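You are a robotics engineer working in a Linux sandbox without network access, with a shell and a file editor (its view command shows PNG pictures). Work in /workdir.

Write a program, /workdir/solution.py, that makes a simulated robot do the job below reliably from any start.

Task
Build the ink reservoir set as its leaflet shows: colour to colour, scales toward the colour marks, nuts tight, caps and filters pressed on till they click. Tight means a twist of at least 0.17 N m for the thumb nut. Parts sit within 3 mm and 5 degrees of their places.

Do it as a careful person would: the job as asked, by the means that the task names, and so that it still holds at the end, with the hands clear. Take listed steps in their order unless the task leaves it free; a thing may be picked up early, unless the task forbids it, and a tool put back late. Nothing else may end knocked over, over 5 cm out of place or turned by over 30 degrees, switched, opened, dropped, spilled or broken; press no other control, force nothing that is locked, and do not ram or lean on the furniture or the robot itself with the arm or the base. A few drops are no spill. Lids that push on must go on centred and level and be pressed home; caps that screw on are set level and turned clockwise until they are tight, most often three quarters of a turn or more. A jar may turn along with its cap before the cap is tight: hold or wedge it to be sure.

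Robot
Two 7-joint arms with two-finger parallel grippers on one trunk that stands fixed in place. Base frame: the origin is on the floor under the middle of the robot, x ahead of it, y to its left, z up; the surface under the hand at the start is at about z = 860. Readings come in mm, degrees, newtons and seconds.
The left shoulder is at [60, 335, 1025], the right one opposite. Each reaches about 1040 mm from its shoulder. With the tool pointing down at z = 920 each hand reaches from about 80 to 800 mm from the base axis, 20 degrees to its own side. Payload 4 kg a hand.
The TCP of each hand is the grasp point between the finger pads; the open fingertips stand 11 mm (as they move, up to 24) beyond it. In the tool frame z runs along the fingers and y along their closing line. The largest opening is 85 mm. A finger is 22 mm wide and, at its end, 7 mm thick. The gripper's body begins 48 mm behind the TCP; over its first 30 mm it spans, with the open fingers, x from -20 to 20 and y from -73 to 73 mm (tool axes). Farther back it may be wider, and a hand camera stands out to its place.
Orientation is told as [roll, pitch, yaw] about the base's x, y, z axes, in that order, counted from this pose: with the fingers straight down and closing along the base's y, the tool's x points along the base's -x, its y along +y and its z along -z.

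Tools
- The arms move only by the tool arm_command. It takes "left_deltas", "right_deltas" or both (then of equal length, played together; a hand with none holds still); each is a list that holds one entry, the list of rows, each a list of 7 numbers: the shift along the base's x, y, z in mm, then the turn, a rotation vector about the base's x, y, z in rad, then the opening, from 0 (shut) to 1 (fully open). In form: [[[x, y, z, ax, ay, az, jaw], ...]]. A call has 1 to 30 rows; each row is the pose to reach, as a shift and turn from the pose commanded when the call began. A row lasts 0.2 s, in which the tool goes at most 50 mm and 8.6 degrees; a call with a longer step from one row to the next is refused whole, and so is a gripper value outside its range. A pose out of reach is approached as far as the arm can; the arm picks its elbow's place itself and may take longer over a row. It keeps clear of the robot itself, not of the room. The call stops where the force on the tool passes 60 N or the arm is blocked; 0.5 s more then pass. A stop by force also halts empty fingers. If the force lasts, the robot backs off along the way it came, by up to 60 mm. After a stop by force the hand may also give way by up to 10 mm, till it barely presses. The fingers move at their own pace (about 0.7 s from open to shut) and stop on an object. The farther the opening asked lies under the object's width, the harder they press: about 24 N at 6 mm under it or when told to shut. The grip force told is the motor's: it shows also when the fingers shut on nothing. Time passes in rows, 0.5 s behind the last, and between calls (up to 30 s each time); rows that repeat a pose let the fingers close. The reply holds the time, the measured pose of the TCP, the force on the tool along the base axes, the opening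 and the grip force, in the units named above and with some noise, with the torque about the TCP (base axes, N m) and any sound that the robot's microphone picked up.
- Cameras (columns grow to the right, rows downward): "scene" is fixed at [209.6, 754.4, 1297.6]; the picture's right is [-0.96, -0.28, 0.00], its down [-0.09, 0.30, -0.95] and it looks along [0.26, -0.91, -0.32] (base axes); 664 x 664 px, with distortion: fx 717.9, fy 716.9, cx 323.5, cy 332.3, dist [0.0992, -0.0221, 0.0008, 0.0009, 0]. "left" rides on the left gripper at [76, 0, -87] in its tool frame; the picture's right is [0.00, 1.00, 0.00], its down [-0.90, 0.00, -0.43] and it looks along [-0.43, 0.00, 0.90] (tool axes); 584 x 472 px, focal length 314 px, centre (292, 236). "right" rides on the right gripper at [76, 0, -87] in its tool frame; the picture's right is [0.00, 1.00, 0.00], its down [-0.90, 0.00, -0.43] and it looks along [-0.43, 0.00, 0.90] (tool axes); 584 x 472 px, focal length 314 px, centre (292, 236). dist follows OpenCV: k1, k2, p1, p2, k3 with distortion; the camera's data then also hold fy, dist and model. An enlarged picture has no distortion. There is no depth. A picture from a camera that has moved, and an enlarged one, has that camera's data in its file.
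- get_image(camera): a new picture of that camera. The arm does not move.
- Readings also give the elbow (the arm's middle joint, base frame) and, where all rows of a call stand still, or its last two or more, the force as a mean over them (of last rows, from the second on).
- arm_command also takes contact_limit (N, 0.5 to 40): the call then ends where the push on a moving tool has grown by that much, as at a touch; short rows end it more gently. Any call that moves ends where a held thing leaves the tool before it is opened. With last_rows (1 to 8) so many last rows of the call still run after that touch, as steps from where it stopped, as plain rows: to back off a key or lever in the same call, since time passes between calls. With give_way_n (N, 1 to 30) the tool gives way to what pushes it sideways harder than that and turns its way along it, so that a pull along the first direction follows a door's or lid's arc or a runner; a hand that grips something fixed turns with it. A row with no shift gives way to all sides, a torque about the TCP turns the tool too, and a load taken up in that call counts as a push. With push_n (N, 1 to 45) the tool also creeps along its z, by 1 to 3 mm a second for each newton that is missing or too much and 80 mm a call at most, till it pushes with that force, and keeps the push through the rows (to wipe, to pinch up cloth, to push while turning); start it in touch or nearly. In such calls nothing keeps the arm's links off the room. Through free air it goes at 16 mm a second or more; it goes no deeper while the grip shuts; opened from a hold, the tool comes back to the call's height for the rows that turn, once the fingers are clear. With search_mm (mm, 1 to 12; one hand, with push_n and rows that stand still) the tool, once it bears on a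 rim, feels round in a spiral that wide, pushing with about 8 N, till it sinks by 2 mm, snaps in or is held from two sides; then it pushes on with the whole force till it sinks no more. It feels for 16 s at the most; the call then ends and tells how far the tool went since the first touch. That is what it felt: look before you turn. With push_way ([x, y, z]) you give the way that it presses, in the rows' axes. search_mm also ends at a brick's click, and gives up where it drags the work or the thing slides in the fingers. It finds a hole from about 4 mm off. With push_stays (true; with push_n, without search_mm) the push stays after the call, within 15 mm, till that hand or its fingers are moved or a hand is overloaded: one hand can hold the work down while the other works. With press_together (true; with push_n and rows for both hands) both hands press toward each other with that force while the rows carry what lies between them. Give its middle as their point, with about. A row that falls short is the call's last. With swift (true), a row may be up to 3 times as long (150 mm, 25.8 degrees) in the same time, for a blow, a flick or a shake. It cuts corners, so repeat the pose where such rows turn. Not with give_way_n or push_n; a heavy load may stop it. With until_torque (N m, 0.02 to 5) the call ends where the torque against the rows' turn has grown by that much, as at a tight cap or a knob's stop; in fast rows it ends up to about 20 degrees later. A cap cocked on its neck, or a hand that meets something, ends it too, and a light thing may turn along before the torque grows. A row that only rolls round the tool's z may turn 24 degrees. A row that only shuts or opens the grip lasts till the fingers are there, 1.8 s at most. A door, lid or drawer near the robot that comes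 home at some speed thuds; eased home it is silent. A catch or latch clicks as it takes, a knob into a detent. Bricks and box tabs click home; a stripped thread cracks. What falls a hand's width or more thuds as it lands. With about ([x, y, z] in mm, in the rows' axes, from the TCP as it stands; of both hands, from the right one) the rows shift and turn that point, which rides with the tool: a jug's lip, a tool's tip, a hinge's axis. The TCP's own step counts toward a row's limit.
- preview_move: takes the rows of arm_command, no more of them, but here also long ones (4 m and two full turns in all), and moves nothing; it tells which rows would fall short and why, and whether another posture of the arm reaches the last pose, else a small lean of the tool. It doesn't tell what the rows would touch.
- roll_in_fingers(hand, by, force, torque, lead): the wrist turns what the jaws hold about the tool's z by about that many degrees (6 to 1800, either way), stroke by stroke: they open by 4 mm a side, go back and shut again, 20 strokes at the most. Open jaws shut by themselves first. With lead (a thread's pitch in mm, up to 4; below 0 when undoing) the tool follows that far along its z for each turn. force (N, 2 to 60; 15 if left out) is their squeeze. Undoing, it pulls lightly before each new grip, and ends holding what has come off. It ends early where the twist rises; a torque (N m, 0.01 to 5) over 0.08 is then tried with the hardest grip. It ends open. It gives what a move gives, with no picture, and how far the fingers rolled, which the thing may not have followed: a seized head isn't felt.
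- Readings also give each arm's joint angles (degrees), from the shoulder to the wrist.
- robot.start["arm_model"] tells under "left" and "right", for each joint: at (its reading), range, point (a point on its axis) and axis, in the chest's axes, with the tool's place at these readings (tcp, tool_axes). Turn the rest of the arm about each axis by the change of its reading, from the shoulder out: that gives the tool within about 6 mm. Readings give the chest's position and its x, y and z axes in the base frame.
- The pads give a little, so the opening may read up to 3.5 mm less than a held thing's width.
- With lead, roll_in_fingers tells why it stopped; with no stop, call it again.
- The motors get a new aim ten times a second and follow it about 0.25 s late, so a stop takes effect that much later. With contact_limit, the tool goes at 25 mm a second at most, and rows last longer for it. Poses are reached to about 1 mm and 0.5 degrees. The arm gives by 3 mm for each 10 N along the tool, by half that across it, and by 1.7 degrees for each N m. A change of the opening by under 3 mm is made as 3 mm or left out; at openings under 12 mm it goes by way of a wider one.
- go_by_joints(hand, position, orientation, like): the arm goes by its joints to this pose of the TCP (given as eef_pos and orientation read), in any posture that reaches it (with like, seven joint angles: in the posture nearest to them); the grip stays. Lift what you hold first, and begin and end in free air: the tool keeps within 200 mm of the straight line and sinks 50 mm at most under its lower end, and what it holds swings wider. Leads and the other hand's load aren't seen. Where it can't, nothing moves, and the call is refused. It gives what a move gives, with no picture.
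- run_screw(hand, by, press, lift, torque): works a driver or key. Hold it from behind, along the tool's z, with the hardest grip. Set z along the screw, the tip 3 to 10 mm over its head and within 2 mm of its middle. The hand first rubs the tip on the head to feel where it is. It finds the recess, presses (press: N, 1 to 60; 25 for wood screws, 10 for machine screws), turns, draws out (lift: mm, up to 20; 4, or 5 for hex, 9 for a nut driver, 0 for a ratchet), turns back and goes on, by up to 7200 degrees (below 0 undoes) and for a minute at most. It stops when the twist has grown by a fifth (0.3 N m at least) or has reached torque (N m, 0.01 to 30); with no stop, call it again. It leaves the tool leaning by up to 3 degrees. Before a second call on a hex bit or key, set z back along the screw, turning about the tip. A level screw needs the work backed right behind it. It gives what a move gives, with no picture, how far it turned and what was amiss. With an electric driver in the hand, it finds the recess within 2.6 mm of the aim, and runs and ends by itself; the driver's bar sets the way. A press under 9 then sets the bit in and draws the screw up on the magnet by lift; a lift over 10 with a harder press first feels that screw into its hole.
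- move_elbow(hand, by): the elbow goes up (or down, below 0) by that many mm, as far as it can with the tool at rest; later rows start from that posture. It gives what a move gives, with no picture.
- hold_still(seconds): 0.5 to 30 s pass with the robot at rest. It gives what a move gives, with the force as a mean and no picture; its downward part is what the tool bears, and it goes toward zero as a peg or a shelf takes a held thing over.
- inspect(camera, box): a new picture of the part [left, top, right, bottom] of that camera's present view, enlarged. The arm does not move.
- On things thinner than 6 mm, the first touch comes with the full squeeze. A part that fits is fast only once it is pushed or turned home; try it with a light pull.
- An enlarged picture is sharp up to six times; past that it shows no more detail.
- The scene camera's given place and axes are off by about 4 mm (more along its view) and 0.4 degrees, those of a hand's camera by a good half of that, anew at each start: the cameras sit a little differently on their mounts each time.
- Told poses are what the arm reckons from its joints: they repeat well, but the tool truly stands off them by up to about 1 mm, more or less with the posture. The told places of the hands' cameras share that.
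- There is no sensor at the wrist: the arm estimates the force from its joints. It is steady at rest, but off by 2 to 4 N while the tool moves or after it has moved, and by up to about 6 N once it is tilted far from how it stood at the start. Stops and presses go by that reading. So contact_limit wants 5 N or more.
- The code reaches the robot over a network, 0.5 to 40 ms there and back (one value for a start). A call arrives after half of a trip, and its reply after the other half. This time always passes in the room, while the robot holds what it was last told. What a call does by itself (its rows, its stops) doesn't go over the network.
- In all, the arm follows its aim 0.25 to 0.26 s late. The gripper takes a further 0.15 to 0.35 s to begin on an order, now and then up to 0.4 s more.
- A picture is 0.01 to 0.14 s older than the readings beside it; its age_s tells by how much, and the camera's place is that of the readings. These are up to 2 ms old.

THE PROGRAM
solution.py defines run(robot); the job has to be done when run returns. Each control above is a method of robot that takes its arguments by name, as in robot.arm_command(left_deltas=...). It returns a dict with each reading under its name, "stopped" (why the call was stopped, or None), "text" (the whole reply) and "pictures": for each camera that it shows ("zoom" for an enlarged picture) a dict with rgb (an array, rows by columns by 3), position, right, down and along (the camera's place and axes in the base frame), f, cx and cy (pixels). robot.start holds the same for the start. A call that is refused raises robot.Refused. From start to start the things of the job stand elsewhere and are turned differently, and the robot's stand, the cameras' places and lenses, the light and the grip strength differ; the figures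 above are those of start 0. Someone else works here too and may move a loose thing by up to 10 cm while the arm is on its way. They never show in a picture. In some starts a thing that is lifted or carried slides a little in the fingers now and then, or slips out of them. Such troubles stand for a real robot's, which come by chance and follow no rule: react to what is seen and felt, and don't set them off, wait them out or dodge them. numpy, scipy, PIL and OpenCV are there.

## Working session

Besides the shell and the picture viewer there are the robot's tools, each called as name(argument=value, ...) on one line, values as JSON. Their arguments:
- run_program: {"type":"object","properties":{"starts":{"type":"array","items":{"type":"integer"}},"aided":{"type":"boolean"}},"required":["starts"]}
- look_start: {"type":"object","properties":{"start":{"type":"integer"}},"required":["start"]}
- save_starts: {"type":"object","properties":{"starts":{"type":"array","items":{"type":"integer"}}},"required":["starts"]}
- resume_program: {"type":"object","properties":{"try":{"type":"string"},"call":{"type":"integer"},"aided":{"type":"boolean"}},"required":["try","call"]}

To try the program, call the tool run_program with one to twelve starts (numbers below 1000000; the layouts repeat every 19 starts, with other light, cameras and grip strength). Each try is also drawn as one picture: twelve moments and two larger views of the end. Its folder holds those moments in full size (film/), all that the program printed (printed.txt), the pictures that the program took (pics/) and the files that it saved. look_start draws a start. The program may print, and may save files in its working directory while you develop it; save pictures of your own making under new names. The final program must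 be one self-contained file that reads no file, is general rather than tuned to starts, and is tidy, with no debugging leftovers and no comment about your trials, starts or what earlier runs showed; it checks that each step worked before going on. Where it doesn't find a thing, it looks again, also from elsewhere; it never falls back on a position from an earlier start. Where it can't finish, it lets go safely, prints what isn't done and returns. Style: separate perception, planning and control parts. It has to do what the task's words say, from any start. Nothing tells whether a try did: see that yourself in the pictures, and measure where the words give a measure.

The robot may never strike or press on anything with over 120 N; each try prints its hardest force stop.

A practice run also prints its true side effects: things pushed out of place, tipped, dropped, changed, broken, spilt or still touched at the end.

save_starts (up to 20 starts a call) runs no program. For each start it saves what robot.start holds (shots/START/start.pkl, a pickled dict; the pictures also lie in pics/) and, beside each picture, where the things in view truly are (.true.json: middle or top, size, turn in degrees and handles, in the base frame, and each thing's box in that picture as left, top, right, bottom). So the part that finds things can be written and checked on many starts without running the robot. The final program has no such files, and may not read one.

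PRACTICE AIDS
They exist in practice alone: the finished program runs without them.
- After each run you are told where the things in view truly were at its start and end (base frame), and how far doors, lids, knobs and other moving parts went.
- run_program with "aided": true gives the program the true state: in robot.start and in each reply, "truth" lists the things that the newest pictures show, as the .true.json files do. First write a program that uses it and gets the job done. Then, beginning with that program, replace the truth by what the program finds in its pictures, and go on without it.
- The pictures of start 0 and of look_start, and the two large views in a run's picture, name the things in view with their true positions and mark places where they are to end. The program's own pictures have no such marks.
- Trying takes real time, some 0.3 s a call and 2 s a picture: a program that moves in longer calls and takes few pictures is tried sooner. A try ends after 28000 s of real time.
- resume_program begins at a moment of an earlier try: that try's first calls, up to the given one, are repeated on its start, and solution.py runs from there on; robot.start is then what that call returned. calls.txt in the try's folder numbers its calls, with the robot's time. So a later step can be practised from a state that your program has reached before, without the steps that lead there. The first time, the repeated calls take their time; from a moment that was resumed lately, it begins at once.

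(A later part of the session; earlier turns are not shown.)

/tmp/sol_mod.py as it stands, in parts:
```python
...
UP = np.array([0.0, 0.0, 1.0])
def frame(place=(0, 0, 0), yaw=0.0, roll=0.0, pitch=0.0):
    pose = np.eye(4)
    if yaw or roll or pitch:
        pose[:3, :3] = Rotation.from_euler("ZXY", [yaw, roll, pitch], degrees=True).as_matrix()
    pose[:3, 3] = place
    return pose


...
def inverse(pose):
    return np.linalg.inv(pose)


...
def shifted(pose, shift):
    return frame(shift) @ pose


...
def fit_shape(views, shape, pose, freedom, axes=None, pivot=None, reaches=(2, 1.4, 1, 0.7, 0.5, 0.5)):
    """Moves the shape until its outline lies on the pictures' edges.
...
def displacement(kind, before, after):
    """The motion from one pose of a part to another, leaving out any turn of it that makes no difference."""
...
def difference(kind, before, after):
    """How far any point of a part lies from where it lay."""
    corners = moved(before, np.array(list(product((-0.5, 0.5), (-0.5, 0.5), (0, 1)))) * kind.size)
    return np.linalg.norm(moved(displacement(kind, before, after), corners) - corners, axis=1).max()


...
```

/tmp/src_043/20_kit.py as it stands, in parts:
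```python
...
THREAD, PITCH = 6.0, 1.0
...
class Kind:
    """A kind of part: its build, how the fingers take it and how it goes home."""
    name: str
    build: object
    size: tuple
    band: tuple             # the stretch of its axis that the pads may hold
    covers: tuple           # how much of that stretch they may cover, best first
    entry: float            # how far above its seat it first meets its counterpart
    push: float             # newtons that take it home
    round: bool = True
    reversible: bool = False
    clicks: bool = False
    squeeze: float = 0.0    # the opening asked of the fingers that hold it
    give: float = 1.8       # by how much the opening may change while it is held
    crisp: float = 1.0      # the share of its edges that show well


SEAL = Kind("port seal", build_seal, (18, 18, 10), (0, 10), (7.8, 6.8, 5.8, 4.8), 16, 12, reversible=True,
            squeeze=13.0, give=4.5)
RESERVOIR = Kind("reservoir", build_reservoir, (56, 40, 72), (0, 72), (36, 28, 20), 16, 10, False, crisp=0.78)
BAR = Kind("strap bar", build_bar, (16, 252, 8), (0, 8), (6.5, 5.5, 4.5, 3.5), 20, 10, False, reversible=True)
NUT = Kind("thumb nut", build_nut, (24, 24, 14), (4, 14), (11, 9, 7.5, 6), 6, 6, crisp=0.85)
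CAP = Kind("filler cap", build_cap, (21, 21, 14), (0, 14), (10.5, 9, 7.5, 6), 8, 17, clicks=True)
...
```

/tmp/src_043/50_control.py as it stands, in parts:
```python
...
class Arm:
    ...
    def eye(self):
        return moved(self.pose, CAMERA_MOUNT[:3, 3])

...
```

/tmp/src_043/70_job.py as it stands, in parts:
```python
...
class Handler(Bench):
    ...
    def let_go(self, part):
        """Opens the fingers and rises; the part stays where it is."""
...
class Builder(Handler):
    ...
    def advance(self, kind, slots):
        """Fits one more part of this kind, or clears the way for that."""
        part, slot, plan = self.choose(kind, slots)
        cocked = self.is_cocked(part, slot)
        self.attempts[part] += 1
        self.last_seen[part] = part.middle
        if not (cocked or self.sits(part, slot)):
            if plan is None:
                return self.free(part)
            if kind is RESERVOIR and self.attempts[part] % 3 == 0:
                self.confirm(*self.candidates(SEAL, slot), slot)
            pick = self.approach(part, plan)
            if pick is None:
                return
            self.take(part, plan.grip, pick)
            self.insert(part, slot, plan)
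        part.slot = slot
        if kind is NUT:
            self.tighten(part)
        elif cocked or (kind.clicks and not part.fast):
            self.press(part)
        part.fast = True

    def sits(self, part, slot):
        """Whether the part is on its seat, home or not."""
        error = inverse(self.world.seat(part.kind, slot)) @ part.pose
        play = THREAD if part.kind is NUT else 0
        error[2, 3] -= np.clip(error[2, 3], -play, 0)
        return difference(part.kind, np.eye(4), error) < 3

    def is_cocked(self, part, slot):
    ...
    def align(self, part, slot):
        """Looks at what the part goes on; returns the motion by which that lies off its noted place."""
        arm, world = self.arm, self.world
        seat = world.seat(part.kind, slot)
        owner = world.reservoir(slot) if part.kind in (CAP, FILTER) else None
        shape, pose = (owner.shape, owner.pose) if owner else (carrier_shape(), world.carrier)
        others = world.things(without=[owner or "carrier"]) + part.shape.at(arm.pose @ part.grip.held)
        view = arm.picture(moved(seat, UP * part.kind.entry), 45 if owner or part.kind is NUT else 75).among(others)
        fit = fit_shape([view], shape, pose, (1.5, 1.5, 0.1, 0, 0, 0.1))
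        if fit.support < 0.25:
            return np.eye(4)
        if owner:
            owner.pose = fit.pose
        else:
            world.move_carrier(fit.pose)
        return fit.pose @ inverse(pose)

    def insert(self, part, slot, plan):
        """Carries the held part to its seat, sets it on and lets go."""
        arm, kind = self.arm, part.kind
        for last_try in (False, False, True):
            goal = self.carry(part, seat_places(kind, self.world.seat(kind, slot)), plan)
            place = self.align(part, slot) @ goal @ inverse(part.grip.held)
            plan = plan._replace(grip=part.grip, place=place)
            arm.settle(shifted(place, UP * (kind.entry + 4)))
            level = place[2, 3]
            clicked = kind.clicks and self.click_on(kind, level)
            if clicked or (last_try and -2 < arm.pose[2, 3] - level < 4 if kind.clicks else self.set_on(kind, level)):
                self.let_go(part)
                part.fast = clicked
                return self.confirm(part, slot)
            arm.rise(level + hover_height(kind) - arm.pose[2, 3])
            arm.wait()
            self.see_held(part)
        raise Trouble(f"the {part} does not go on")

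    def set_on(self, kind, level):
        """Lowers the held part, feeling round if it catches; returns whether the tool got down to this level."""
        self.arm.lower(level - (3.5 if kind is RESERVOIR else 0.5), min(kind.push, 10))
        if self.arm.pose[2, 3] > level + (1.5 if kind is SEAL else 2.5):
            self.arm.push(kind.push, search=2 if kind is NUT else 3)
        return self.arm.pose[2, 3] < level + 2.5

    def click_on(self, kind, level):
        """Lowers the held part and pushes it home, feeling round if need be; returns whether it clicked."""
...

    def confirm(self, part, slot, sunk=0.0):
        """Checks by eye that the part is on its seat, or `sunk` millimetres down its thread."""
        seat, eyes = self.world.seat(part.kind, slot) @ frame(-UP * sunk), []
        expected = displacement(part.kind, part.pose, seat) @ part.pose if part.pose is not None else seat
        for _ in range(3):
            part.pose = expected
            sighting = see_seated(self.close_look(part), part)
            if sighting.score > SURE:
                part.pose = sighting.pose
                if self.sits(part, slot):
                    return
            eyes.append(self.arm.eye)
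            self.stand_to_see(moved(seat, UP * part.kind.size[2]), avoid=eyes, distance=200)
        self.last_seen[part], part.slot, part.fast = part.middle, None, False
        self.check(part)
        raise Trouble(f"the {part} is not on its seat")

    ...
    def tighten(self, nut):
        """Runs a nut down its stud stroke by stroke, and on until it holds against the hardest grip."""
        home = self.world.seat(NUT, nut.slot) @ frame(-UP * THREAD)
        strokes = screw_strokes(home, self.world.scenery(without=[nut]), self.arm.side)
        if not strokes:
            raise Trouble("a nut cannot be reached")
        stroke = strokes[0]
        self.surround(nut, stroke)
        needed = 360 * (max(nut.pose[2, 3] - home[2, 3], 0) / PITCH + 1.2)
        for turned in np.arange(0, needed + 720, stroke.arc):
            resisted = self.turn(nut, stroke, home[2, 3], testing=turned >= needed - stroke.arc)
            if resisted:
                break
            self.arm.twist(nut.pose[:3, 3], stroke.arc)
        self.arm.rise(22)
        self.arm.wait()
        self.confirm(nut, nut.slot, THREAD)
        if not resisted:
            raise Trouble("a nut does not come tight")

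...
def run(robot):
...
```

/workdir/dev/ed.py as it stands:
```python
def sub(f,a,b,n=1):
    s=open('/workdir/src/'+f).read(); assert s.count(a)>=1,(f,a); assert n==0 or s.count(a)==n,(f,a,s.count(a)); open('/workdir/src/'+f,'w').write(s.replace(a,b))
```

```bash
cd /workdir; cat src/40_planning.py
```

```text
# ======================================================================================
# Planning: reach, clearance, routes and grips
# ======================================================================================

SIDES = {"left": 1, "right": -1}
SHOULDERS = {side: np.array([60.0, 335 * sign, 1025]) for side, sign in SIDES.items()}
DOWN = np.diag([-1.0, 1, -1, 1])
UPPER_ARM, FOREARM, WRIST_TO_TOOL = 421.0, 314.0, 310.0
FAR = 60.0


def tool_pose(place, yaw, tilt=0.0, roll=0.0):
    """Fingers down, turned by `yaw`; a positive tilt leans them toward the camera's side."""
    return frame(place, yaw, roll, tilt) @ DOWN


Posture = namedtuple("Posture", "spare yaw")


def posture(side, pose):
    """How much reach the arm has to spare at this pose, and the tool's yaw as the wrist winds it."""
    sign, along = SIDES[side], pose[:3, 2]
    wrist = pose[:3, 3] - WRIST_TO_TOOL * along
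    stretch = wrist - SHOULDERS[side]
    length = np.linalg.norm(stretch)
    way = stretch / length
    ahead = min((length ** 2 + UPPER_ARM ** 2 - FOREARM ** 2) / (2 * length), UPPER_ARM)
    elbow = ahead * way + np.sqrt(UPPER_ARM ** 2 - ahead ** 2) * unit(UP - way * way[2])
    forearm = stretch - elbow
    bend = angle_between(forearm, along)
    hinge = np.cross(forearm, along)
    wound = np.degrees(np.arctan2(-hinge @ pose[:3, 0], hinge @ pose[:3, 1])) % 360
    spare = min(727 - length, length - 280, wrist[0] - 200, elbow[:2] @ unit(stretch[:2]) - 25,
                2 * min(bend - 14, 112 - bend, wound - 12, 348 - wound))
    expected = heading(stretch) + wound - (0 if sign > 0 else 360)
    return Posture(spare, expected + wrapped(heading(pose[:3, 1]) - 90 - expected))


def coordinates(side, pose):
    """A pose as place, yaw, tilt and roll, in which straight lines are routes that the wrist can follow."""
    _, roll, tilt = Rotation.from_matrix((pose @ DOWN)[:3, :3]).as_euler("ZXY", degrees=True)
    return np.array([*pose[:3, 3], posture(side, pose).yaw, tilt, roll])


def pose_at(point):
    return tool_pose(point[:3], *point[3:])


Cloud = namedtuple("Cloud", "points centre radius padding")


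def cloud(shape, spacing, padding=0.0):
    points = np.unique(shape.skin(spacing, ends=True)[0].round(2), axis=0)
    centre = (points.min(0) + points.max(0)) / 2
    return Cloud(points, centre, np.linalg.norm(points - centre, axis=1).max(), padding)


@lru_cache(None)
def hand_clouds(opening):
    fingers = finger_shape(opening)
    return (cloud(fingers[[0, 1]], 3.5), cloud(fingers[[4, 5]], 3.5), cloud(fingers[[2, 3, 6, 7]], 8, 2),
            cloud(wrist_shape()[[0, 1, 3, 4, 5, 6]], 12, 5), cloud(wrist_shape()[[2]], 25, 12))


def clearance(clouds, pose, obstacles, enough=FAR):
    least = enough
    for points, centre, radius, padding in clouds:
        close = obstacles.near(moved(pose, centre), radius + padding + least)
        if len(close.half):
            least = min(least, close.distance(moved(pose, points)).min() - padding)
    return least


class Router:
    """Finds ways for one hand, with what it holds, from a start. Both ends are left and reached along straight exits."""

    def __init__(self, side, start, clouds, scenery):
        self.side, self.clouds, self.scenery = side, clouds, scenery
        self.start = coordinates(side, start)
        self.least_spare = min(posture(side, start).spare - 1, -4)

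    def _free(self, start, end, obstacles, margin):
        way = end - start
        turn = np.abs(way[3:]).sum()
        for share in np.linspace(0.05, 1, int(np.linalg.norm(way[:3]) / 40 + turn / 10) + 2):
            if posture(self.side, pose_at(start + way * share)).spare < self.least_spare:
                return False
        sweep = np.linalg.norm(way[:3]) + 130 * np.radians(turn) + 1e-6
        share = 0.0
        while True:
            room = clearance(self.clouds, pose_at(start + way * min(share, 1)), obstacles)
            if room < margin or share >= 1:
                return room >= margin
            share += max(room - margin, 4) / sweep

    def _exits(self, point, obstacles, margin):
        """Points from which the hand may travel: straight above this one, or else on a slant from it."""
        start, things, found = pose_at(point), self.scenery.things, []
        least = min(clearance(self.clouds, start, things, 2) - 1.5, 0.3)
        inward = unit((SHOULDERS[self.side] - point[:3]) * [1, 1, 0])
        for way in (UP, -start[:3, 2], unit(inward + 2 * UP), unit(UP - inward / 2), unit(inward + UP / 2)):
            for length in range(0, 200, 8):
                pose = shifted(start, way * length)
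                if length and (posture(self.side, pose).spare < self.least_spare
                               or clearance(self.clouds, pose, things, 1) < least):
                    break
                if (not found or length - found[-1] > 30) and clearance(self.clouds, pose, obstacles) >= margin + 1:
                    found.append(length)
            if found:
                break
        return [point + np.r_[way * length, 0, 0, 0] for length in found[:4]]

    def _scatter(self, first, last):
        """Points over these two with the wrist drawn toward the shoulder, then some all about the way between."""
        for end, rise, angle in product((first, last), (50, 90, 130), (8, 18)):
            axis = unit(np.cross(UP, SHOULDERS[self.side] - end[:3]))
            yield coordinates(self.side, nudge(np.r_[end[:3] + UP * rise, angle * axis]) @ tool_pose(0, *end[3:]))
        random = np.random.default_rng(0)
        for share in random.choice([0, 0, 0.3, 0.5, 0.7, 1, 1], 200):
            offset = random.normal(0, (120, 120, 70, 0, 12, 0)) * random.uniform(0.2, 1)
            point = first + (last - first) * share + np.r_[offset[:2], abs(offset[2]), offset[3:]]
            point[4:] *= random.choice([1, 1, 0.5, 0])
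            yield point

    def _byways(self, first, last, obstacles, margin):
        """Free points by which the hand may get from the one to the other."""
        for point in self._scatter(first, last):
            pose = pose_at(point)
            if posture(self.side, pose).spare > 2 and clearance(self.clouds, pose, obstacles, margin + 4) > margin + 3:
                yield point

    def _chain(self, goal, firsts, lasts, byways, obstacles, margin):
        """The shortest free chain of points to the goal, or None. Its links are tested only as they are needed."""
        points = np.array([self.start, goal, *firsts, *lasts, *byways])
        lengths = 30 + np.linalg.norm((points[:, None] - points) * [1, 1, 1, 0.3, 2, 2], axis=-1)
        tested = np.zeros(lengths.shape, bool)
        tested[0, 2:][:len(firsts)] = tested[2 + len(firsts):, 1][:len(lasts)] = True
        lengths[:2][~tested[:2]] = lengths[:, :2][~tested[:, :2]] = np.inf
        for _ in range(150):
            before, path = dijkstra(lengths, indices=0, return_predecessors=True)[1], [1]
            while path[0] > 0:
                path.insert(0, before[path[0]])
            if path[0] < 0:
                break
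            for a, b in zip(path, path[1:]):
                if not (tested[a, b] or self._free(points[a], points[b], obstacles, margin)):
                    lengths[a, b] = np.inf
                    break
                tested[a, b] = True
            else:
                return points[path]
        return None

    def route(self, goal, stay_high=False):
        """The waypoints to the goal, or None."""
        goal = coordinates(self.side, goal)
        levels = [(self.scenery.blanket, 12)] if stay_high else []
        for blanket, margin in levels + [(self.scenery.low_blanket, 14), (self.scenery.low_blanket, 5)]:
            obstacles = self.scenery.things + self.scenery.ground + blanket
            firsts, lasts = self._exits(self.start, obstacles, margin), self._exits(goal, obstacles, margin)
            for count in (0, 60) if firsts and lasts else ():
                byways = islice(self._byways(firsts[0], lasts[0], obstacles, margin), count)
                path = self._chain(goal, firsts, lasts, byways, obstacles, margin)
                if path is not None:
                    return [end for begin, end in zip(path, path[1:]) if np.abs(end - begin).max() > 0.5] or [goal]
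        return None


def viewpoints(side, point, scenery, yaws=None, distance=260.0, avoid=()):
    """Tool poses from which the hand's camera sees the point, best first; `avoid` lists eyes used before."""
    obstacles = scenery.things + scenery.blanket
    yaws = SIDES[side] * np.arange(-15, 300, 30) if yaws is None else yaws
    options = []
    for yaw, tilt, (right, down), farther in product(
            yaws, (-20, -10, 0, 12, 25, 38), ((0, -0.25), (-0.4, -0.25), (0.4, -0.25), (0, -0.5), (0, 0.05)), (0, 50)):
        pose = tool_pose((0, 0, 0), yaw, tilt)
        camera = pose @ CAMERA_MOUNT
        ray = camera[:3, :3] @ unit(np.array([right, down, 1]))
        eye = point - ray * (distance + farther)
        pose = shifted(pose, eye - camera[:3, 3])
        if posture(side, pose).spare > 15:
            repeated = sum(max(45 - angle_between(eye - point, used - point), 0) for used in avoid)
            cost = abs(angle_between(-ray, UP) - 20) + 25 * np.hypot(right, down + 0.25) + farther / 6 + repeated
            options.append((cost + 0.1 * abs(tilt), pose, eye))
    for _, pose, eye in sorted(options, key=lambda option: option[0]):
        if (clearance(hand_clouds(85), pose, obstacles, 15) >= 14
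                and not scenery.things.hides((point + 22 * unit(eye - point))[None], eye)[0]):
            yield pose


class Grip(namedtuple("Grip", "side held width slack endwise rough", defaults=(0.0, False, False))):
    """A hold on a part: its pose in the tool's frame, its width, and how much of the usual margins is given up.

    To an `endwise` grip the hand comes along its fingers, not from above. In a `rough` one the part may turn.
    """

    @property
    def coming(self):
        """The opening with which the fingers come to the part."""
        return int(self.width + (11 if self.width > 30 else 9) - 2 * self.slack)

    @property
    def leaving(self):
        return int(self.width + 8 - 1.6 * self.slack)


Transfer = namedtuple("Transfer", "cost grip pick place")


def hover_height(kind):
    return kind.entry + 9


def stance_cost(side, pose, widths, way_out, scenery, slack=0.0):
    """What it costs to stand at this pose with these openings and to leave by this shift; None if it can't be."""
    spare = min(posture(side, pose).spare, posture(side, shifted(pose, way_out)).spare)
    if spare < 3 - 3 * slack:
        return None
    narrow, wide = hand_clouds(int(min(widths))), hand_clouds(int(max(widths)))
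    if clearance(narrow, pose, scenery.ground, 3) < 1.7 - slack:
        return None
    room, lengths = 7.0, np.arange(8, np.linalg.norm(way_out) + 8, 8)
    for clouds, length in [(wide, 0), (narrow, 0)] + [(wide, length) for length in lengths]:
        room = clearance(clouds, shifted(pose, unit(way_out) * length), scenery.things, room)
        if room < 1.2 - slack:
            return None
    return 12 * max(1 / (room + slack) - 1 / 7, 0) + 0.08 * max(25 - spare, 0)


def view_cost(pose, target, things):
    """A charge on poses from which the camera sees little of the surroundings of `target`."""
    eye = moved(pose, CAMERA_MOUNT[:3, 3])
    points = target + _circle(8, 0) * 8
    return 3 * things.hides(points + 3 * unit(eye - points), eye).mean()


def grip_styles(part):
    """The ways to take the part as (cost, tilt against its axis, shift along the pad, cover), best first."""
    kind, leaning = part.kind, lean(part.pose)
    if leaning < 40:
        tilts = {0: 0.2, 10: 0, 18: 1, -10: 1.2, 26: 2.5, -18: 2.8, 35: 5, 45: 8, 50: 10, 56: 12, 64: 14}
        shifts = {shift: 0.1 * shift ** 2 for shift in (0, -3, 3, -6, 6)}
    else:
        costs = {135: 0, 125: 1, 145: 1, 180: 14} if leaning > 135 else {45: 0, 35: 1, 55: 1, 90: 14}
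        tilts = {sign * tilt: cost for tilt, cost in costs.items() for sign in (-1, 1)}
        shifts = {shift: 0.03 * shift ** 2 for shift in (-1.2, 1.2, -5, 5, -9.5, 9.5)}
    return sorted((tilts[tilt] + shifts[shift] + 12 * (1 - cover / kind.covers[0]) ** 1.5, tilt, shift, cover)
                  for tilt, shift, cover in product(tilts, (0,) if kind is RESERVOIR else shifts, kind.covers))


def grip_spins(part):
    """The turns about the part's axis at which the fingers may close on it, with its width there."""
    kind = part.kind
    if not kind.round:
        return [(spin, width) for spin, width in zip((0, 90, 180, 270), kind.size[1::-1] * 2) if width < 70]
    if 40 <= lean(part.pose) <= 135:
        level = heading(part.pose[2, :3])
        return [(level, kind.size[0]), (level + 180, kind.size[0])]
    return [(spin - heading(part.pose[:3, 0]), kind.size[0]) for spin in range(0, 360, 15)]


def grip_frame(kind, spin, tilt, shift, cover, width):
    """The tool's pose in the part's frame."""
    crossing = kind.band[1] - cover if abs(tilt) < 90 else kind.band[0] + cover
    beyond = 0.28 * min(kind.size[:2]) if abs(tilt) == 90 else 0
    return tool_pose(UP * crossing, spin, tilt) @ frame((-shift, 0, beyond - fingertip(width)))


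def best_place(part, grip, places, scenery, slack=0.0):
    """The cheapest (cost, tool pose) among the places for a part held so, or None."""
    rise, options = UP * hover_height(part.kind), []
    for extra, pose in places(grip):
        cost = stance_cost(grip.side, pose, (grip.width, grip.leaving), rise, scenery, grip.slack + slack)
        if cost is not None:
            target = moved(pose @ grip.held, UP * part.kind.entry)
            options.append((cost + extra + view_cost(shifted(pose, rise), target, scenery.things), pose))
    return min(options, key=lambda option: option[0], default=None)


def clearing(part, grip, pose):
    """The shift that takes the hand from its grip at this pose to where the fingertips are well clear of the part."""
    way = -pose[:3, 2] if grip.endwise else UP
    tips = moved(pose, [(x, 0, fingertip(grip.width)) for x in (-11, 11)])
    corners = np.concatenate(part.shape.at(part.pose).corners())
    return way * ((corners @ way).max() + 10 - (tips @ way).min())


def pick_cost(part, grip, pick, scenery, slack=0.0):
    if angle_between(pick[:3, 2], -UP) > 66 or abs(pick[2, 1]) > 0.4:
        return None
    way_out = clearing(part, grip, pick)
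    cost = stance_cost(grip.side, pick, (grip.width, grip.coming), way_out, scenery, grip.slack + slack)
    if cost is None:
        return None
    top = moved(part.pose, UP * part.kind.size[2])
    return cost + view_cost(shifted(pick, way_out), top, scenery.things)


def picks(part, side, style, scenery, slack=0.0):
    """The ways for this hand to take the part in this style, as (cost, grip, tool pose)."""
    for spin, width in grip_spins(part):
        taken = grip_frame(part.kind, spin, *style, width)
        held, pick = inverse(frame(yaw=-spin * part.kind.round) @ taken), part.pose @ taken
        for endwise in (False, True) if angle_between(pick[:3, 2], -UP) > 30 else (False,):
            grip = Grip(side, held, width, slack, endwise)
            cost = pick_cost(part, grip, pick, scenery)
            if cost is not None:
                yield cost + endwise, grip, pick
                break


def is_handy(part, scenery):
    """Whether there is an easy grip on the part."""
    return any(style_cost + cost < 9 for style_cost, *style in grip_styles(part) if style_cost < 5
               for side in SIDES for cost, _, _ in picks(part, side, style, scenery))


def transfers(part, places, scenery, preferred_side, slack):
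    """Ways to take the part and set it at one of the places, cheapest first.

    `places(grip)` gives (extra cost, tool pose) for a part held so.
    """
    waiting = []
    for style_cost, *style in grip_styles(part):
        waiting.sort(key=lambda transfer: transfer.cost)
        while waiting and waiting[0].cost <= style_cost + 1.5:
            yield waiting.pop(0)
        for side in SIDES:
            found, place = [], None
            for cost, grip, pick in picks(part, side, style, scenery, slack):
                if place is None or not part.kind.round:
                    place = best_place(part, grip, places, scenery)
                if place:
                    winding = abs(posture(side, pick).yaw - posture(side, place[1]).yaw)
                    cost += style_cost + place[0] + winding / 300 + 0.5 * (side != preferred_side)
                    found.append(Transfer(cost, grip, pick, place[1]))
                elif part.kind.round:
                    break
            waiting += sorted(found, key=lambda transfer: transfer.cost)[:3]
    yield from sorted(waiting, key=lambda transfer: transfer.cost)


def rough_transfers(part, places, scenery, preferred_side, slack):
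    """Like `transfers`, for a small part in a corner: the fingers close on it from above however it is turned."""
    corners, options = np.concatenate(part.shape.at(part.pose).corners()), []
    for side, yaw, tilt, shift, depth in product(SIDES, range(0, 360, 15), (0, 7, -7, 18, -18), (0, -6, 6), (4, 1)):
        over_middle = tool_pose(part.middle - UP * depth, yaw, tilt)
        across = moved(inverse(over_middle), corners)[:, 1]
        width = np.ptp(across)
        pick = over_middle @ frame((shift, across.min() + width / 2, -fingertip(width)))
        grip = Grip(side, inverse(pick) @ part.pose, width, slack, rough=True)
        cost = pick_cost(part, grip, pick, scenery)
        if cost is not None:
            cost += width / 2 + abs(tilt) / 10 + abs(shift) / 4 - depth + 0.5 * (side != preferred_side)
            options.append((cost, grip, pick))
    for cost, grip, pick in sorted(options, key=lambda option: option[0]):
        place = best_place(part, grip, places, scenery)
        if place:
            yield Transfer(cost + place[0], grip, pick, place[1])


def displacement(kind, before, after):
    """The motion from one pose of a part to another, leaving out any turn of it that makes no difference."""
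    if kind.round or kind.reversible:
        turns = np.arange(0, 360, 1 if kind.round else 180)
        local = before[:3, :3].T @ after[:3, :3]
        best = -np.degrees(np.arctan2(local[1, 0] - local[0, 1], local[0, 0] + local[1, 1]))
        after = after @ frame(yaw=turns[np.argmin(np.abs(wrapped(turns - best)))])
    return after @ inverse(before)


def difference(kind, before, after):
    """How far any point of a part lies from where it lay."""
    corners = moved(before, np.array(list(product((-0.5, 0.5), (-0.5, 0.5), (0, 1)))) * kind.size)
    return np.linalg.norm(moved(displacement(kind, before, after), corners) - corners, axis=1).max()


def seat_places(kind, seat):
    """The tool poses that put a held part on its seat."""
    spins = range(0, 360, 15) if kind.round else (0,)
    return lambda grip: [(0.0, seat @ frame(yaw=spin) @ inverse(grip.held)) for spin in spins]


def can_be_righted(pose):
    """Whether some arm could take a part that lies so at the slant needed to turn it up."""
    way = heading(pose[:3, 2]) if lean(pose) < 135 else 90
    grips = [tool_pose(pose[:3, 3] + 40 * UP, way + back, tilt) for back, tilt in ((0, -45), (180, 45))]
    return any(posture(side, grip).spare > 15 for side in SIDES for grip in grips)


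def resting_turn(grip):
    """How a held part is turned when it is set down: as near to upright as the grip allows."""
    if grip.rough:
        return DOWN @ grip.held
    turns = [nudge(np.r_[0, 0, 0, angle * np.round(grip.held[1, :3])]) for angle in (0, 90, -90, 180)]
    return next((turn for turn in turns if angle_between((turn @ inverse(grip.held))[:3, 2], -UP) < 68), turns[-1])


def resting_places(part, spots, scenery):
    """The tool poses that set a held part down at one of the spots."""
    def places(grip):
        turned = resting_turn(grip)
        corners = np.concatenate(part.shape.at(turned).corners())
        foot = np.r_[corners[:, :2].mean(0), corners[:, 2].min()]
        for (rank, spot), spin in product(enumerate(spots), range(0, 360, 30)):
            resting = spot @ frame(yaw=spin) @ frame(-foot) @ turned
            pose = resting @ inverse(grip.held)
            gap = max(1.8 - clearance(hand_clouds(int(grip.width)), pose, scenery.ground, 2), 0)
            roomy = scenery.things.distance(moved(resting, part.shape.skin(10, ends=True)[0])).min() > 12
            if gap < 12 and roomy and (lean(resting) < 40 or can_be_righted(resting)):
                unturned = abs(wrapped(spin)) / 45 if part.kind is BAR else 0
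                yield 0.5 * rank + gap + unturned, shifted(pose, UP * gap)
    return places


def pressing_grips(kind):
    """Grips of no width, which put the shut fingertips on the middle of a part's top."""
    for side, tilt in product(SIDES, (0, 10, -10, 20, -20)):
        on_top = tool_pose(UP * kind.size[2], 0, tilt) @ frame((-11 * np.sign(tilt), 0, -fingertip(0)))
        yield abs(tilt) / 3, Grip(side, inverse(on_top), 0)


class Stroke(namedtuple("Stroke", "side held spin arc")):
    """A way to turn a nut: the grip, the turn that it starts at and the arc that it covers."""

    def start(self, nut):
        return frame(nut.pose[:3, 3], self.spin) @ inverse(self.held)


def screw_strokes(home, scenery, preferred_side):
    """The strokes for a nut that ends at this pose, best first."""
    width, options = NUT.size[0], []
    for side, (tilt, cost) in product(SIDES, {0: 0, 10: 2, -10: 2.5, 18: 4, -18: 4.5, 25: 7}.items()):
        held = inverse(grip_frame(NUT, 0, tilt, 0, 11 - 11 * np.tan(np.radians(abs(tilt))), width))
        run = []
        for spin in range(-345, 360, 15):
            pose = frame(home[:3, 3], spin) @ inverse(held)
            arm = posture(side, pose)
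            fits = (abs(arm.yaw - spin) < 90 and arm.spare > 10
                    and stance_cost(side, pose, (width, STROKE_OPENING), UP * (THREAD + 16), scenery) is not None)
            run = (run + [(spin, arm.spare)])[-12:] if fits else []
            if len(run) > 3:
                arc = run[-1][0] - run[0][0]
                cramped = 0.05 * max(40 - min(spare for _, spare in run), 0)
                options.append((cost + 300 / arc + cramped + 0.3 * (side != preferred_side), Stroke(side, held, spin, arc)))
    return [stroke for _, stroke in sorted(options, key=lambda option: option[0])]
```

```bash
cd /workdir; python3 - <<'E'
import sys; sys.path.insert(0,'dev')
from ed import sub
sub('70_job.py','''        """Whether the part is on its seat, home or not."""
        error = inverse(self.world.seat(part.kind, slot)) @ part.pose
        play = THREAD if part.kind is NUT else 0
        error[2, 3] -= np.clip(error[2, 3], -play, 0)
        return difference(part.kind, np.eye(4), error) < 3
''','''        """Whether the part is on its seat, home or not. Its height and lean tell that better than its place."""
        error = inverse(self.world.seat(part.kind, slot)) @ part.pose
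        aside = 0 if part.kind is SEAL else 2.5
        error[:3, 3] -= np.clip(error[:3, 3], (-aside, -aside, -part.kind.thread), (aside, aside, 0))
        return difference(part.kind, np.eye(4), error) < 3
''')
sub('70_job.py','''        fit = fit_shape([view], shape, pose, (1.5, 1.5, 0.1, 0, 0, 0.1))
''','''        starts = [pose, world.seat(RESERVOIR, slot)] if owner else [pose]
        fit = max((fit_shape([view], shape, start, (1.5, 1.5, 0.1, 0, 0, 0.1)) for start in starts),
                  key=lambda fit: fit.support)
''')
sub('70_job.py','''        """Carries the held part to its seat, sets it on and lets go."""''','''        """Carries the held part to its seat, sets it on and lets go. A click, or else a look, shows that it is on."""''')
sub('70_job.py','''            clicked = kind.clicks and self.click_on(kind, level)
            if clicked or (last_try and -2 < arm.pose[2, 3] - level < 4 if kind.clicks else self.set_on(kind, level)):
                self.let_go(part)
                part.fast = clicked
                return self.confirm(part, slot)
''','''            if kind.clicks and self.click_on(kind, level):
                self.let_go(part)
                part.pose, part.fast = self.world.seat(kind, slot), True
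                return
            if last_try and -2 < arm.pose[2, 3] - level < 4 if kind.clicks else self.set_on(kind, level):
                self.let_go(part)
                return self.confirm(part, slot)
''')
sub('70_job.py','''    def confirm(self, part, slot, sunk=0.0):
        """Checks by eye that the part is on its seat, or `sunk` millimetres down its thread."""
        seat, eyes = self.world.seat(part.kind, slot) @ frame(-UP * sunk), []
        expected = displacement(part.kind, part.pose, seat) @ part.pose if part.pose is not None else seat
''','''    def confirm(self, part, slot):
        """Checks by eye that the part is on its seat, a nut as far down its thread as it has been run."""
        seat, eyes = self.world.seat(part.kind, slot), []
        if part.fitted:
            seat = shifted(seat, UP * np.clip(part.pose[2, 3] - seat[2, 3], -part.kind.thread, 0))
        expected = displacement(part.kind, part.pose, seat) @ part.pose
''')
sub('70_job.py','''        self.confirm(nut, nut.slot, THREAD)
''','''        self.confirm(nut, nut.slot)
''')
sub('70_job.py','''            self.insert(part, slot, plan)
        part.slot = slot
''','''            self.insert(part, slot, plan)
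        elif part.fitted:
            self.confirm(part, slot)
        part.slot = slot
''')
sub('20_kit.py','''    clicks: bool = False
''','''    clicks: bool = False
    thread: float = 0.0     # how far it is screwed down from its seat
''')
sub('20_kit.py','''(11, 9, 7.5, 6), 6, 6, crisp=0.85)''','''(11, 9, 7.5, 6), 6, 6, thread=THREAD, crisp=0.85)''')
E
grep -n "confirm(" src/*.py; grep -n "THREAD" src/*.py
```

```text
src/70_job.py:262:                self.confirm(*self.candidates(SEAL, slot), slot)
src/70_job.py:269:            self.confirm(part, slot)
src/70_job.py:324:                return self.confirm(part, slot)
src/70_job.py:346:    def confirm(self, part, slot):
src/70_job.py:383:        self.confirm(part, part.slot)
src/70_job.py:403:        self.confirm(nut, nut.slot)
src/20_kit.py:12:THREAD, PITCH = 6.0, 1.0
src/20_kit.py:123:NUT = Kind("thumb nut", build_nut, (24, 24, 14), (4, 14), (11, 9, 7.5, 6), 6, 6, thread=THREAD, crisp=0.85)
src/25_world.py:102:            return self.carrier @ frame((*POSTS[slot], BAR_TOP + THREAD))
src/40_planning.py:440:                    and stance_cost(side, pose, (width, STROKE_OPENING), UP * (THREAD + 16), scenery) is not None)
src/70_job.py:389:        home = self.world.seat(NUT, nut.slot) @ frame(-UP * THREAD)
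```

```bash
cd /workdir; python3 - <<'E'
import sys; sys.path.insert(0,'dev')
from ed import sub
sub('70_job.py','''            if kind.clicks and self.click_on(kind, level):
                self.let_go(part)
                part.pose, part.fast = self.world.seat(kind, slot), True
                return
            if last_try and -2 < arm.pose[2, 3] - level < 4 if kind.clicks else self.set_on(kind, level):
                self.let_go(part)
                return self.confirm(part, slot)
''','''            if kind.clicks and self.click_on(kind, level):
                self.let_go(part)
                part.pose, part.fast = self.world.seat(kind, slot), True
                return
            is_on = (last_try and -2 < arm.pose[2, 3] - level < 4) if kind.clicks else self.set_on(kind, level)
            if is_on:
                self.let_go(part)
                self.confirm(part, slot)
                return
''')
E
cat src/00_head.py src/10_geometry.py; sed -n 1,73p src/30_vision.py; sed -n 155,165p src/30_vision.py
```

```text
"""Builds the ink reservoir set: seals, reservoirs, strap bar, nuts, caps, filters."""

from collections import Counter, namedtuple
from dataclasses import dataclass
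from functools import cached_property, lru_cache
from itertools import chain, islice, product

import cv2
import numpy as np
from numpy.lib.stride_tricks import sliding_window_view
from scipy.ndimage import binary_fill_holes
from scipy.optimize import least_squares, linear_sum_assignment
from scipy.sparse.csgraph import dijkstra
from scipy.spatial.transform import Rotation

# ======================================================================================
# Geometry (millimetres and degrees; a pose is a 4 x 4 matrix)
# ======================================================================================

UP = np.array([0.0, 0.0, 1.0])


def frame(place=(0, 0, 0), yaw=0.0, roll=0.0, pitch=0.0):
    pose = np.eye(4)
    if yaw or roll or pitch:
        pose[:3, :3] = Rotation.from_euler("ZXY", [yaw, roll, pitch], degrees=True).as_matrix()
    pose[:3, 3] = place
    return pose


def nudge(step):
    """The pose of a shift (first three numbers) and a rotation vector in degrees."""
    pose = np.eye(4)
    pose[:3, :3] = Rotation.from_rotvec(step[3:], degrees=True).as_matrix()
    pose[:3, 3] = step[:3]
    return pose


def inverse(pose):
    return np.linalg.inv(pose)


def moved(pose, points):
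    return np.asarray(points, float) @ pose[:3, :3].T + pose[:3, 3]


def shifted(pose, shift):
    return frame(shift) @ pose


def unit(vectors):
    return vectors / np.maximum(np.linalg.norm(vectors, axis=-1, keepdims=True), 1e-9)


def angle_between(a, b):
    return np.degrees(np.arccos(np.clip(np.dot(unit(a), unit(b)), -1, 1)))


def wrapped(degrees):
    return (degrees + 180) % 360 - 180


def heading(vector):
    return np.degrees(np.arctan2(vector[1], vector[0]))


def lean(pose):
    return angle_between(pose[:3, 2], UP)


def steps(length, spacing, ends=False):
    """Evenly spread values between -1 and 1, about `spacing` apart on a line of that length."""
    count = max(int(round(length / spacing)), 1)
    return np.linspace(-1, 1, count + 1) if ends else (np.arange(count) + 0.5) * 2 / count - 1


def ramp(value, low, high):
    return np.clip((value - low) / (high - low), 0, 1)


Solid = namedtuple("Solid", "pose half round paint")


def box(x, y, z, paint=None):
    span = np.array([x, y, z], float)
    return Solid(frame(span.mean(1)), np.ptp(span, axis=1) / 2, False, paint)


def cylinder(diameter, z, paint=None, at=(0, 0)):
    half = np.array([diameter / 2, diameter / 2, (z[1] - z[0]) / 2])
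    return Solid(frame([*at, (z[0] + z[1]) / 2]), half, True, paint)


def disc(diameter, z, paint=None, at=(0, 0)):
    """A hole or a patch on a face."""
    return cylinder(diameter, (z - 0.05, z + 0.05), paint, at)


class Shape:
    """A union of boxes and cylinders."""

    def __init__(self, poses, half, is_round, paints):
        self.poses, self.half, self.round, self.paints = poses, half, is_round, paints

    @classmethod
    def of(cls, solids):
        return cls(np.array([s.pose for s in solids]).reshape(-1, 4, 4),
                   np.array([s.half for s in solids]).reshape(-1, 3),
                   np.array([s.round for s in solids], bool), np.array([s.paint for s in solids], object))

    def __iter__(self):
        return map(Solid, self.poses, self.half, self.round, self.paints)

    def __add__(self, other):
        return Shape(np.concatenate([self.poses, other.poses]), np.concatenate([self.half, other.half]),
                     np.concatenate([self.round, other.round]), np.concatenate([self.paints, other.paints]))

    def __getitem__(self, keep):
        return Shape(self.poses[keep], self.half[keep], self.round[keep], self.paints[keep])

    def at(self, pose):
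        return Shape(pose @ self.poses, self.half, self.round, self.paints)

    def near(self, points, reach):
        """The solids that come within `reach` of any of the points."""
        return self[self._distances(np.reshape(points, (-1, 3))).min(1) < reach]

    def _local(self, points):
        return (points[None] - self.poses[:, None, :3, 3]) @ self.poses[:, :3, :3]

    def _distances(self, points):
        local = self._local(points)
        x, y, z = np.moveaxis(np.abs(local) - self.half[:, None], -1, 0)
        is_round = self.round[:, None]
        radial = np.hypot(local[..., 0], local[..., 1]) - self.half[:, :1]
        x, y = np.where(is_round, radial, x), np.where(is_round, -1e3, y)
        outside = np.sqrt(np.maximum(x, 0) ** 2 + np.maximum(y, 0) ** 2 + np.maximum(z, 0) ** 2)
        return outside + np.minimum(np.maximum(np.maximum(x, y), z), 0)

    def distance(self, points):
        """Signed distance of each point from the shape."""
        return self._distances(points).min(0, initial=1e3)

    def hides(self, points, eye, grow=0.0):
        """For each point, whether the shape stands between it and the eye."""
        half = np.maximum(self.half + grow, 0.01)[:, None]
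        start = self._local(points) / half
        way = self._local(eye[None]) / half - start
        way = np.where(np.abs(way) < 1e-9, 1e-9, way)
        enter = (-np.sign(way) - start) / way
        leave = (np.sign(way) - start) / way
        a = way[..., 0] ** 2 + way[..., 1] ** 2
        b = (start[..., 0] * way[..., 0] + start[..., 1] * way[..., 1]) / a
        square = b ** 2 - (start[..., 0] ** 2 + start[..., 1] ** 2 - 1) / a
        root = np.sign(square) * np.sqrt(np.abs(square))
        is_round = self.round[:, None]
        first = np.where(is_round, -b - root, np.maximum(enter[..., 0], enter[..., 1]))
        last = np.where(is_round, -b + root, np.minimum(leave[..., 0], leave[..., 1]))
        first, last = np.maximum(first, enter[..., 2]), np.minimum(last, leave[..., 2])
        return ((first < last) & (last > 0) & (first < 1)).any(0)

    def outline(self, eye, spacing):
        """Points on the edges and silhouettes that face the eye, and their directions."""
        points, tangents = [np.zeros((0, 3))], [np.zeros((0, 3))]
        for solid, seen_from in zip(self, self._local(eye[None])[:, 0]):
            edges = _cylinder_edges if solid.round else _box_edges
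            for where, way in edges(solid.half, seen_from / solid.half, spacing):
                points.append(moved(solid.pose, where * solid.half))
                tangents.append((np.broadcast_to(way, where.shape) * solid.half) @ solid.pose[:3, :3].T)
        return np.concatenate(points), unit(np.concatenate(tangents))

    def skin(self, spacing, ends=False):
        """Points all over the faces, their outward normals and their paints."""
        points, normals, paints = [], [], []
        for solid in self:
            for where, out in (_cylinder_faces if solid.round else _box_faces)(solid.half, spacing, ends):
                points.append(moved(solid.pose, where * solid.half))
                normals.append(np.broadcast_to(out, where.shape) @ solid.pose[:3, :3].T)
                paints += [solid.paint] * len(where)
        return np.concatenate(points), np.concatenate(normals), np.array(paints, object)

    def corners(self):
        """For each solid, points whose hull is the solid."""
        cube = np.array(list(product((-1, 1), repeat=3)))
        drum = np.concatenate([_circle(16, -1), _circle(16, 1)])
        return [moved(s.pose, (drum if s.round else cube) * s.half) for s in self]


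NOTHING = Shape.of([])


def _circle(count, z):
    angles = np.arange(count) * 2 * np.pi / count
    return np.stack([np.cos(angles), np.sin(angles), np.full(count, float(z))], 1)


def _box_edges(half, eye, spacing):
    for along in range(3):
        a, b = (along + 1) % 3, (along + 2) % 3
        for side_a, side_b in product((-1, 1), repeat=2):
            if side_a * eye[a] > 1 or side_b * eye[b] > 1:
                run = steps(2 * half[along], spacing)
                where = np.empty((len(run), 3))
                where[:, along], where[:, a], where[:, b] = run, side_a, side_b
                yield where, np.eye(3)[along]


def _cylinder_edges(half, eye, spacing):
    thin = half[2] < 0.1
    for end in (np.sign(eye[2]),) if thin else (-1, 1):
        rim = _circle(max(int(2 * np.pi * half[0] / spacing), 12), end)
        rim = rim[(end * eye[2] > 1) | (rim[:, :2] @ eye[:2] > 1)]
        yield rim, np.cross(UP, rim)
    if not thin and np.hypot(*eye[:2]) > 1:
        for side in (-1, 1):
            angle = np.arctan2(eye[1], eye[0]) + side * np.arccos(1 / np.hypot(*eye[:2]))
            run = steps(2 * half[2], spacing / max(np.hypot(*unit(eye * half)[:2]), 0.05))
            yield np.outer(run, UP) + [np.cos(angle), np.sin(angle), 0], UP


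def _box_faces(half, spacing, ends):
    for axis, side in product(range(3), (-1, 1)):
        runs = [[side] if i == axis else steps(2 * half[i], spacing, ends) for i in range(3)]
        yield np.stack(np.meshgrid(*runs), -1).reshape(-1, 3), side * np.eye(3)[axis]


def _cylinder_faces(half, spacing, ends):
    for end in (-1, 1):
        for radius in (steps(half[0], spacing) + 1) / 2:
            count = max(int(2 * np.pi * radius * half[0] / spacing), 3)
            yield _circle(count, end) * [radius, radius, 1], end * UP
    if half[2] > 0.1:
        for z in steps(2 * half[2], spacing, ends):
            ring = _circle(max(int(2 * np.pi * half[0] / spacing), 6), z)
            yield ring, ring * [1, 1, 0]
# ======================================================================================
# Perception: pictures, and shapes fitted to them
# ======================================================================================

class View:
    """A picture with its camera (x to the right, y down, z along the view) and what may hide things in it."""

    def __init__(self, image, camera, focal, centre, hand=NOTHING, others=NOTHING):
        self.image, self.camera, self.focal, self.centre = image, camera, focal, np.asarray(centre, float)
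        self.hand, self.others = hand, others
        self.eye = camera[:3, 3]
        self.size = np.array(image.shape[1::-1])

    def among(self, others):
        return View(self.image, self.camera, self.focal, self.centre, self.hand, others)

    def local(self, points):
        return (np.asarray(points, float) - self.eye) @ self.camera[:3, :3]

    def project(self, points):
        local = self.local(points)
        return local[..., :2] / np.maximum(local[..., 2:], 1.0) * self.focal + self.centre

    def scale(self, points):
        """Pixels to the millimetre at these points."""
        return self.focal / np.maximum(self.local(points)[..., 2], 1.0)

    def contains(self, points, border=2):
        pixels = self.project(points)
        return ((pixels >= border) & (pixels < self.size - 1 - border)).all(-1)

    def on_level(self, pixel, z):
        """The point at height z that shows at this pixel."""
        ray = self.camera[:3, :3] @ [*((np.asarray(pixel) - self.centre) / self.focal), 1]
        return self.eye + ray * (z - self.eye[2]) / min(ray[2], -0.05)

    def sample(self, pixels):
        flat = np.asarray(pixels, np.float32).reshape(len(pixels), -1, 2)
        values = cv2.remap(self.image, flat, None, cv2.INTER_LINEAR, borderMode=cv2.BORDER_REPLICATE)
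        return values.reshape(*np.shape(pixels)[:-1], 3)

    def reduced(self, point, grain):
        """The same view with pixels no finer than `grain` millimetres at the point."""
        factor = min(1 / (grain * self.scale(point)), 1.0)
        image = cv2.resize(self.image, None, fx=factor, fy=factor, interpolation=cv2.INTER_AREA)
        centre = (self.centre + 0.5) * factor - 0.5
        return View(image, self.camera, self.focal * factor, centre, self.hand, self.others)

    def shows(self, points, shape=NOTHING):
        """Which of these points on the shape are hidden neither by itself nor by anything else."""
        start = points + 0.7 * unit(self.eye - points)
        seen = self.contains(points) & ~self.hand.hides(start, self.eye, 1.0)
        seen[seen] &= ~(shape + self.others).hides(start[seen], self.eye, -0.15)
        return seen

    def outline(self, shape, spacing):
        """The shape's visible edge points, their pixels and the edges' normals in the picture."""
        points, tangents = shape.outline(self.eye, spacing)
        seen = self.shows(points, shape)
        points, tangents = points[seen], tangents[seen]
        pixels = self.project(points)
        return points, pixels, unit((self.project(points + tangents) - pixels)[:, ::-1] * [1, -1])

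    def silhouette(self, shape, margin=0.0):
        mask = np.zeros(self.image.shape[:2], np.uint8)
        for corners in shape.corners():
            if self.local(corners)[:, 2].min() > 5:
                hull = cv2.convexHull(np.round(self.project(corners)).astype(np.int32))
                cv2.fillConvexPoly(mask, hull, 1)
                cv2.polylines(mask, [hull], True, 1, max(int(2 * margin * self.scale(corners.mean(0))), 1))
        return mask > 0


                local = moved(inverse(view.camera @ mount) @ pose @ inverse(fit.pose), points)
                seen = view.local(points)
                error = (local[:, :2] - seen[:, :2] / seen[:, 2:] * local[:, 2:]) * normals
                parts.append(error.sum(1) * np.sqrt(weights / max(weights.sum(), 20)) / 0.15)
        return np.concatenate(parts)

    best = least_squares(misses, np.zeros(12)).x * spread
    return nudge(best[:6]), start @ nudge(best[6:])
```

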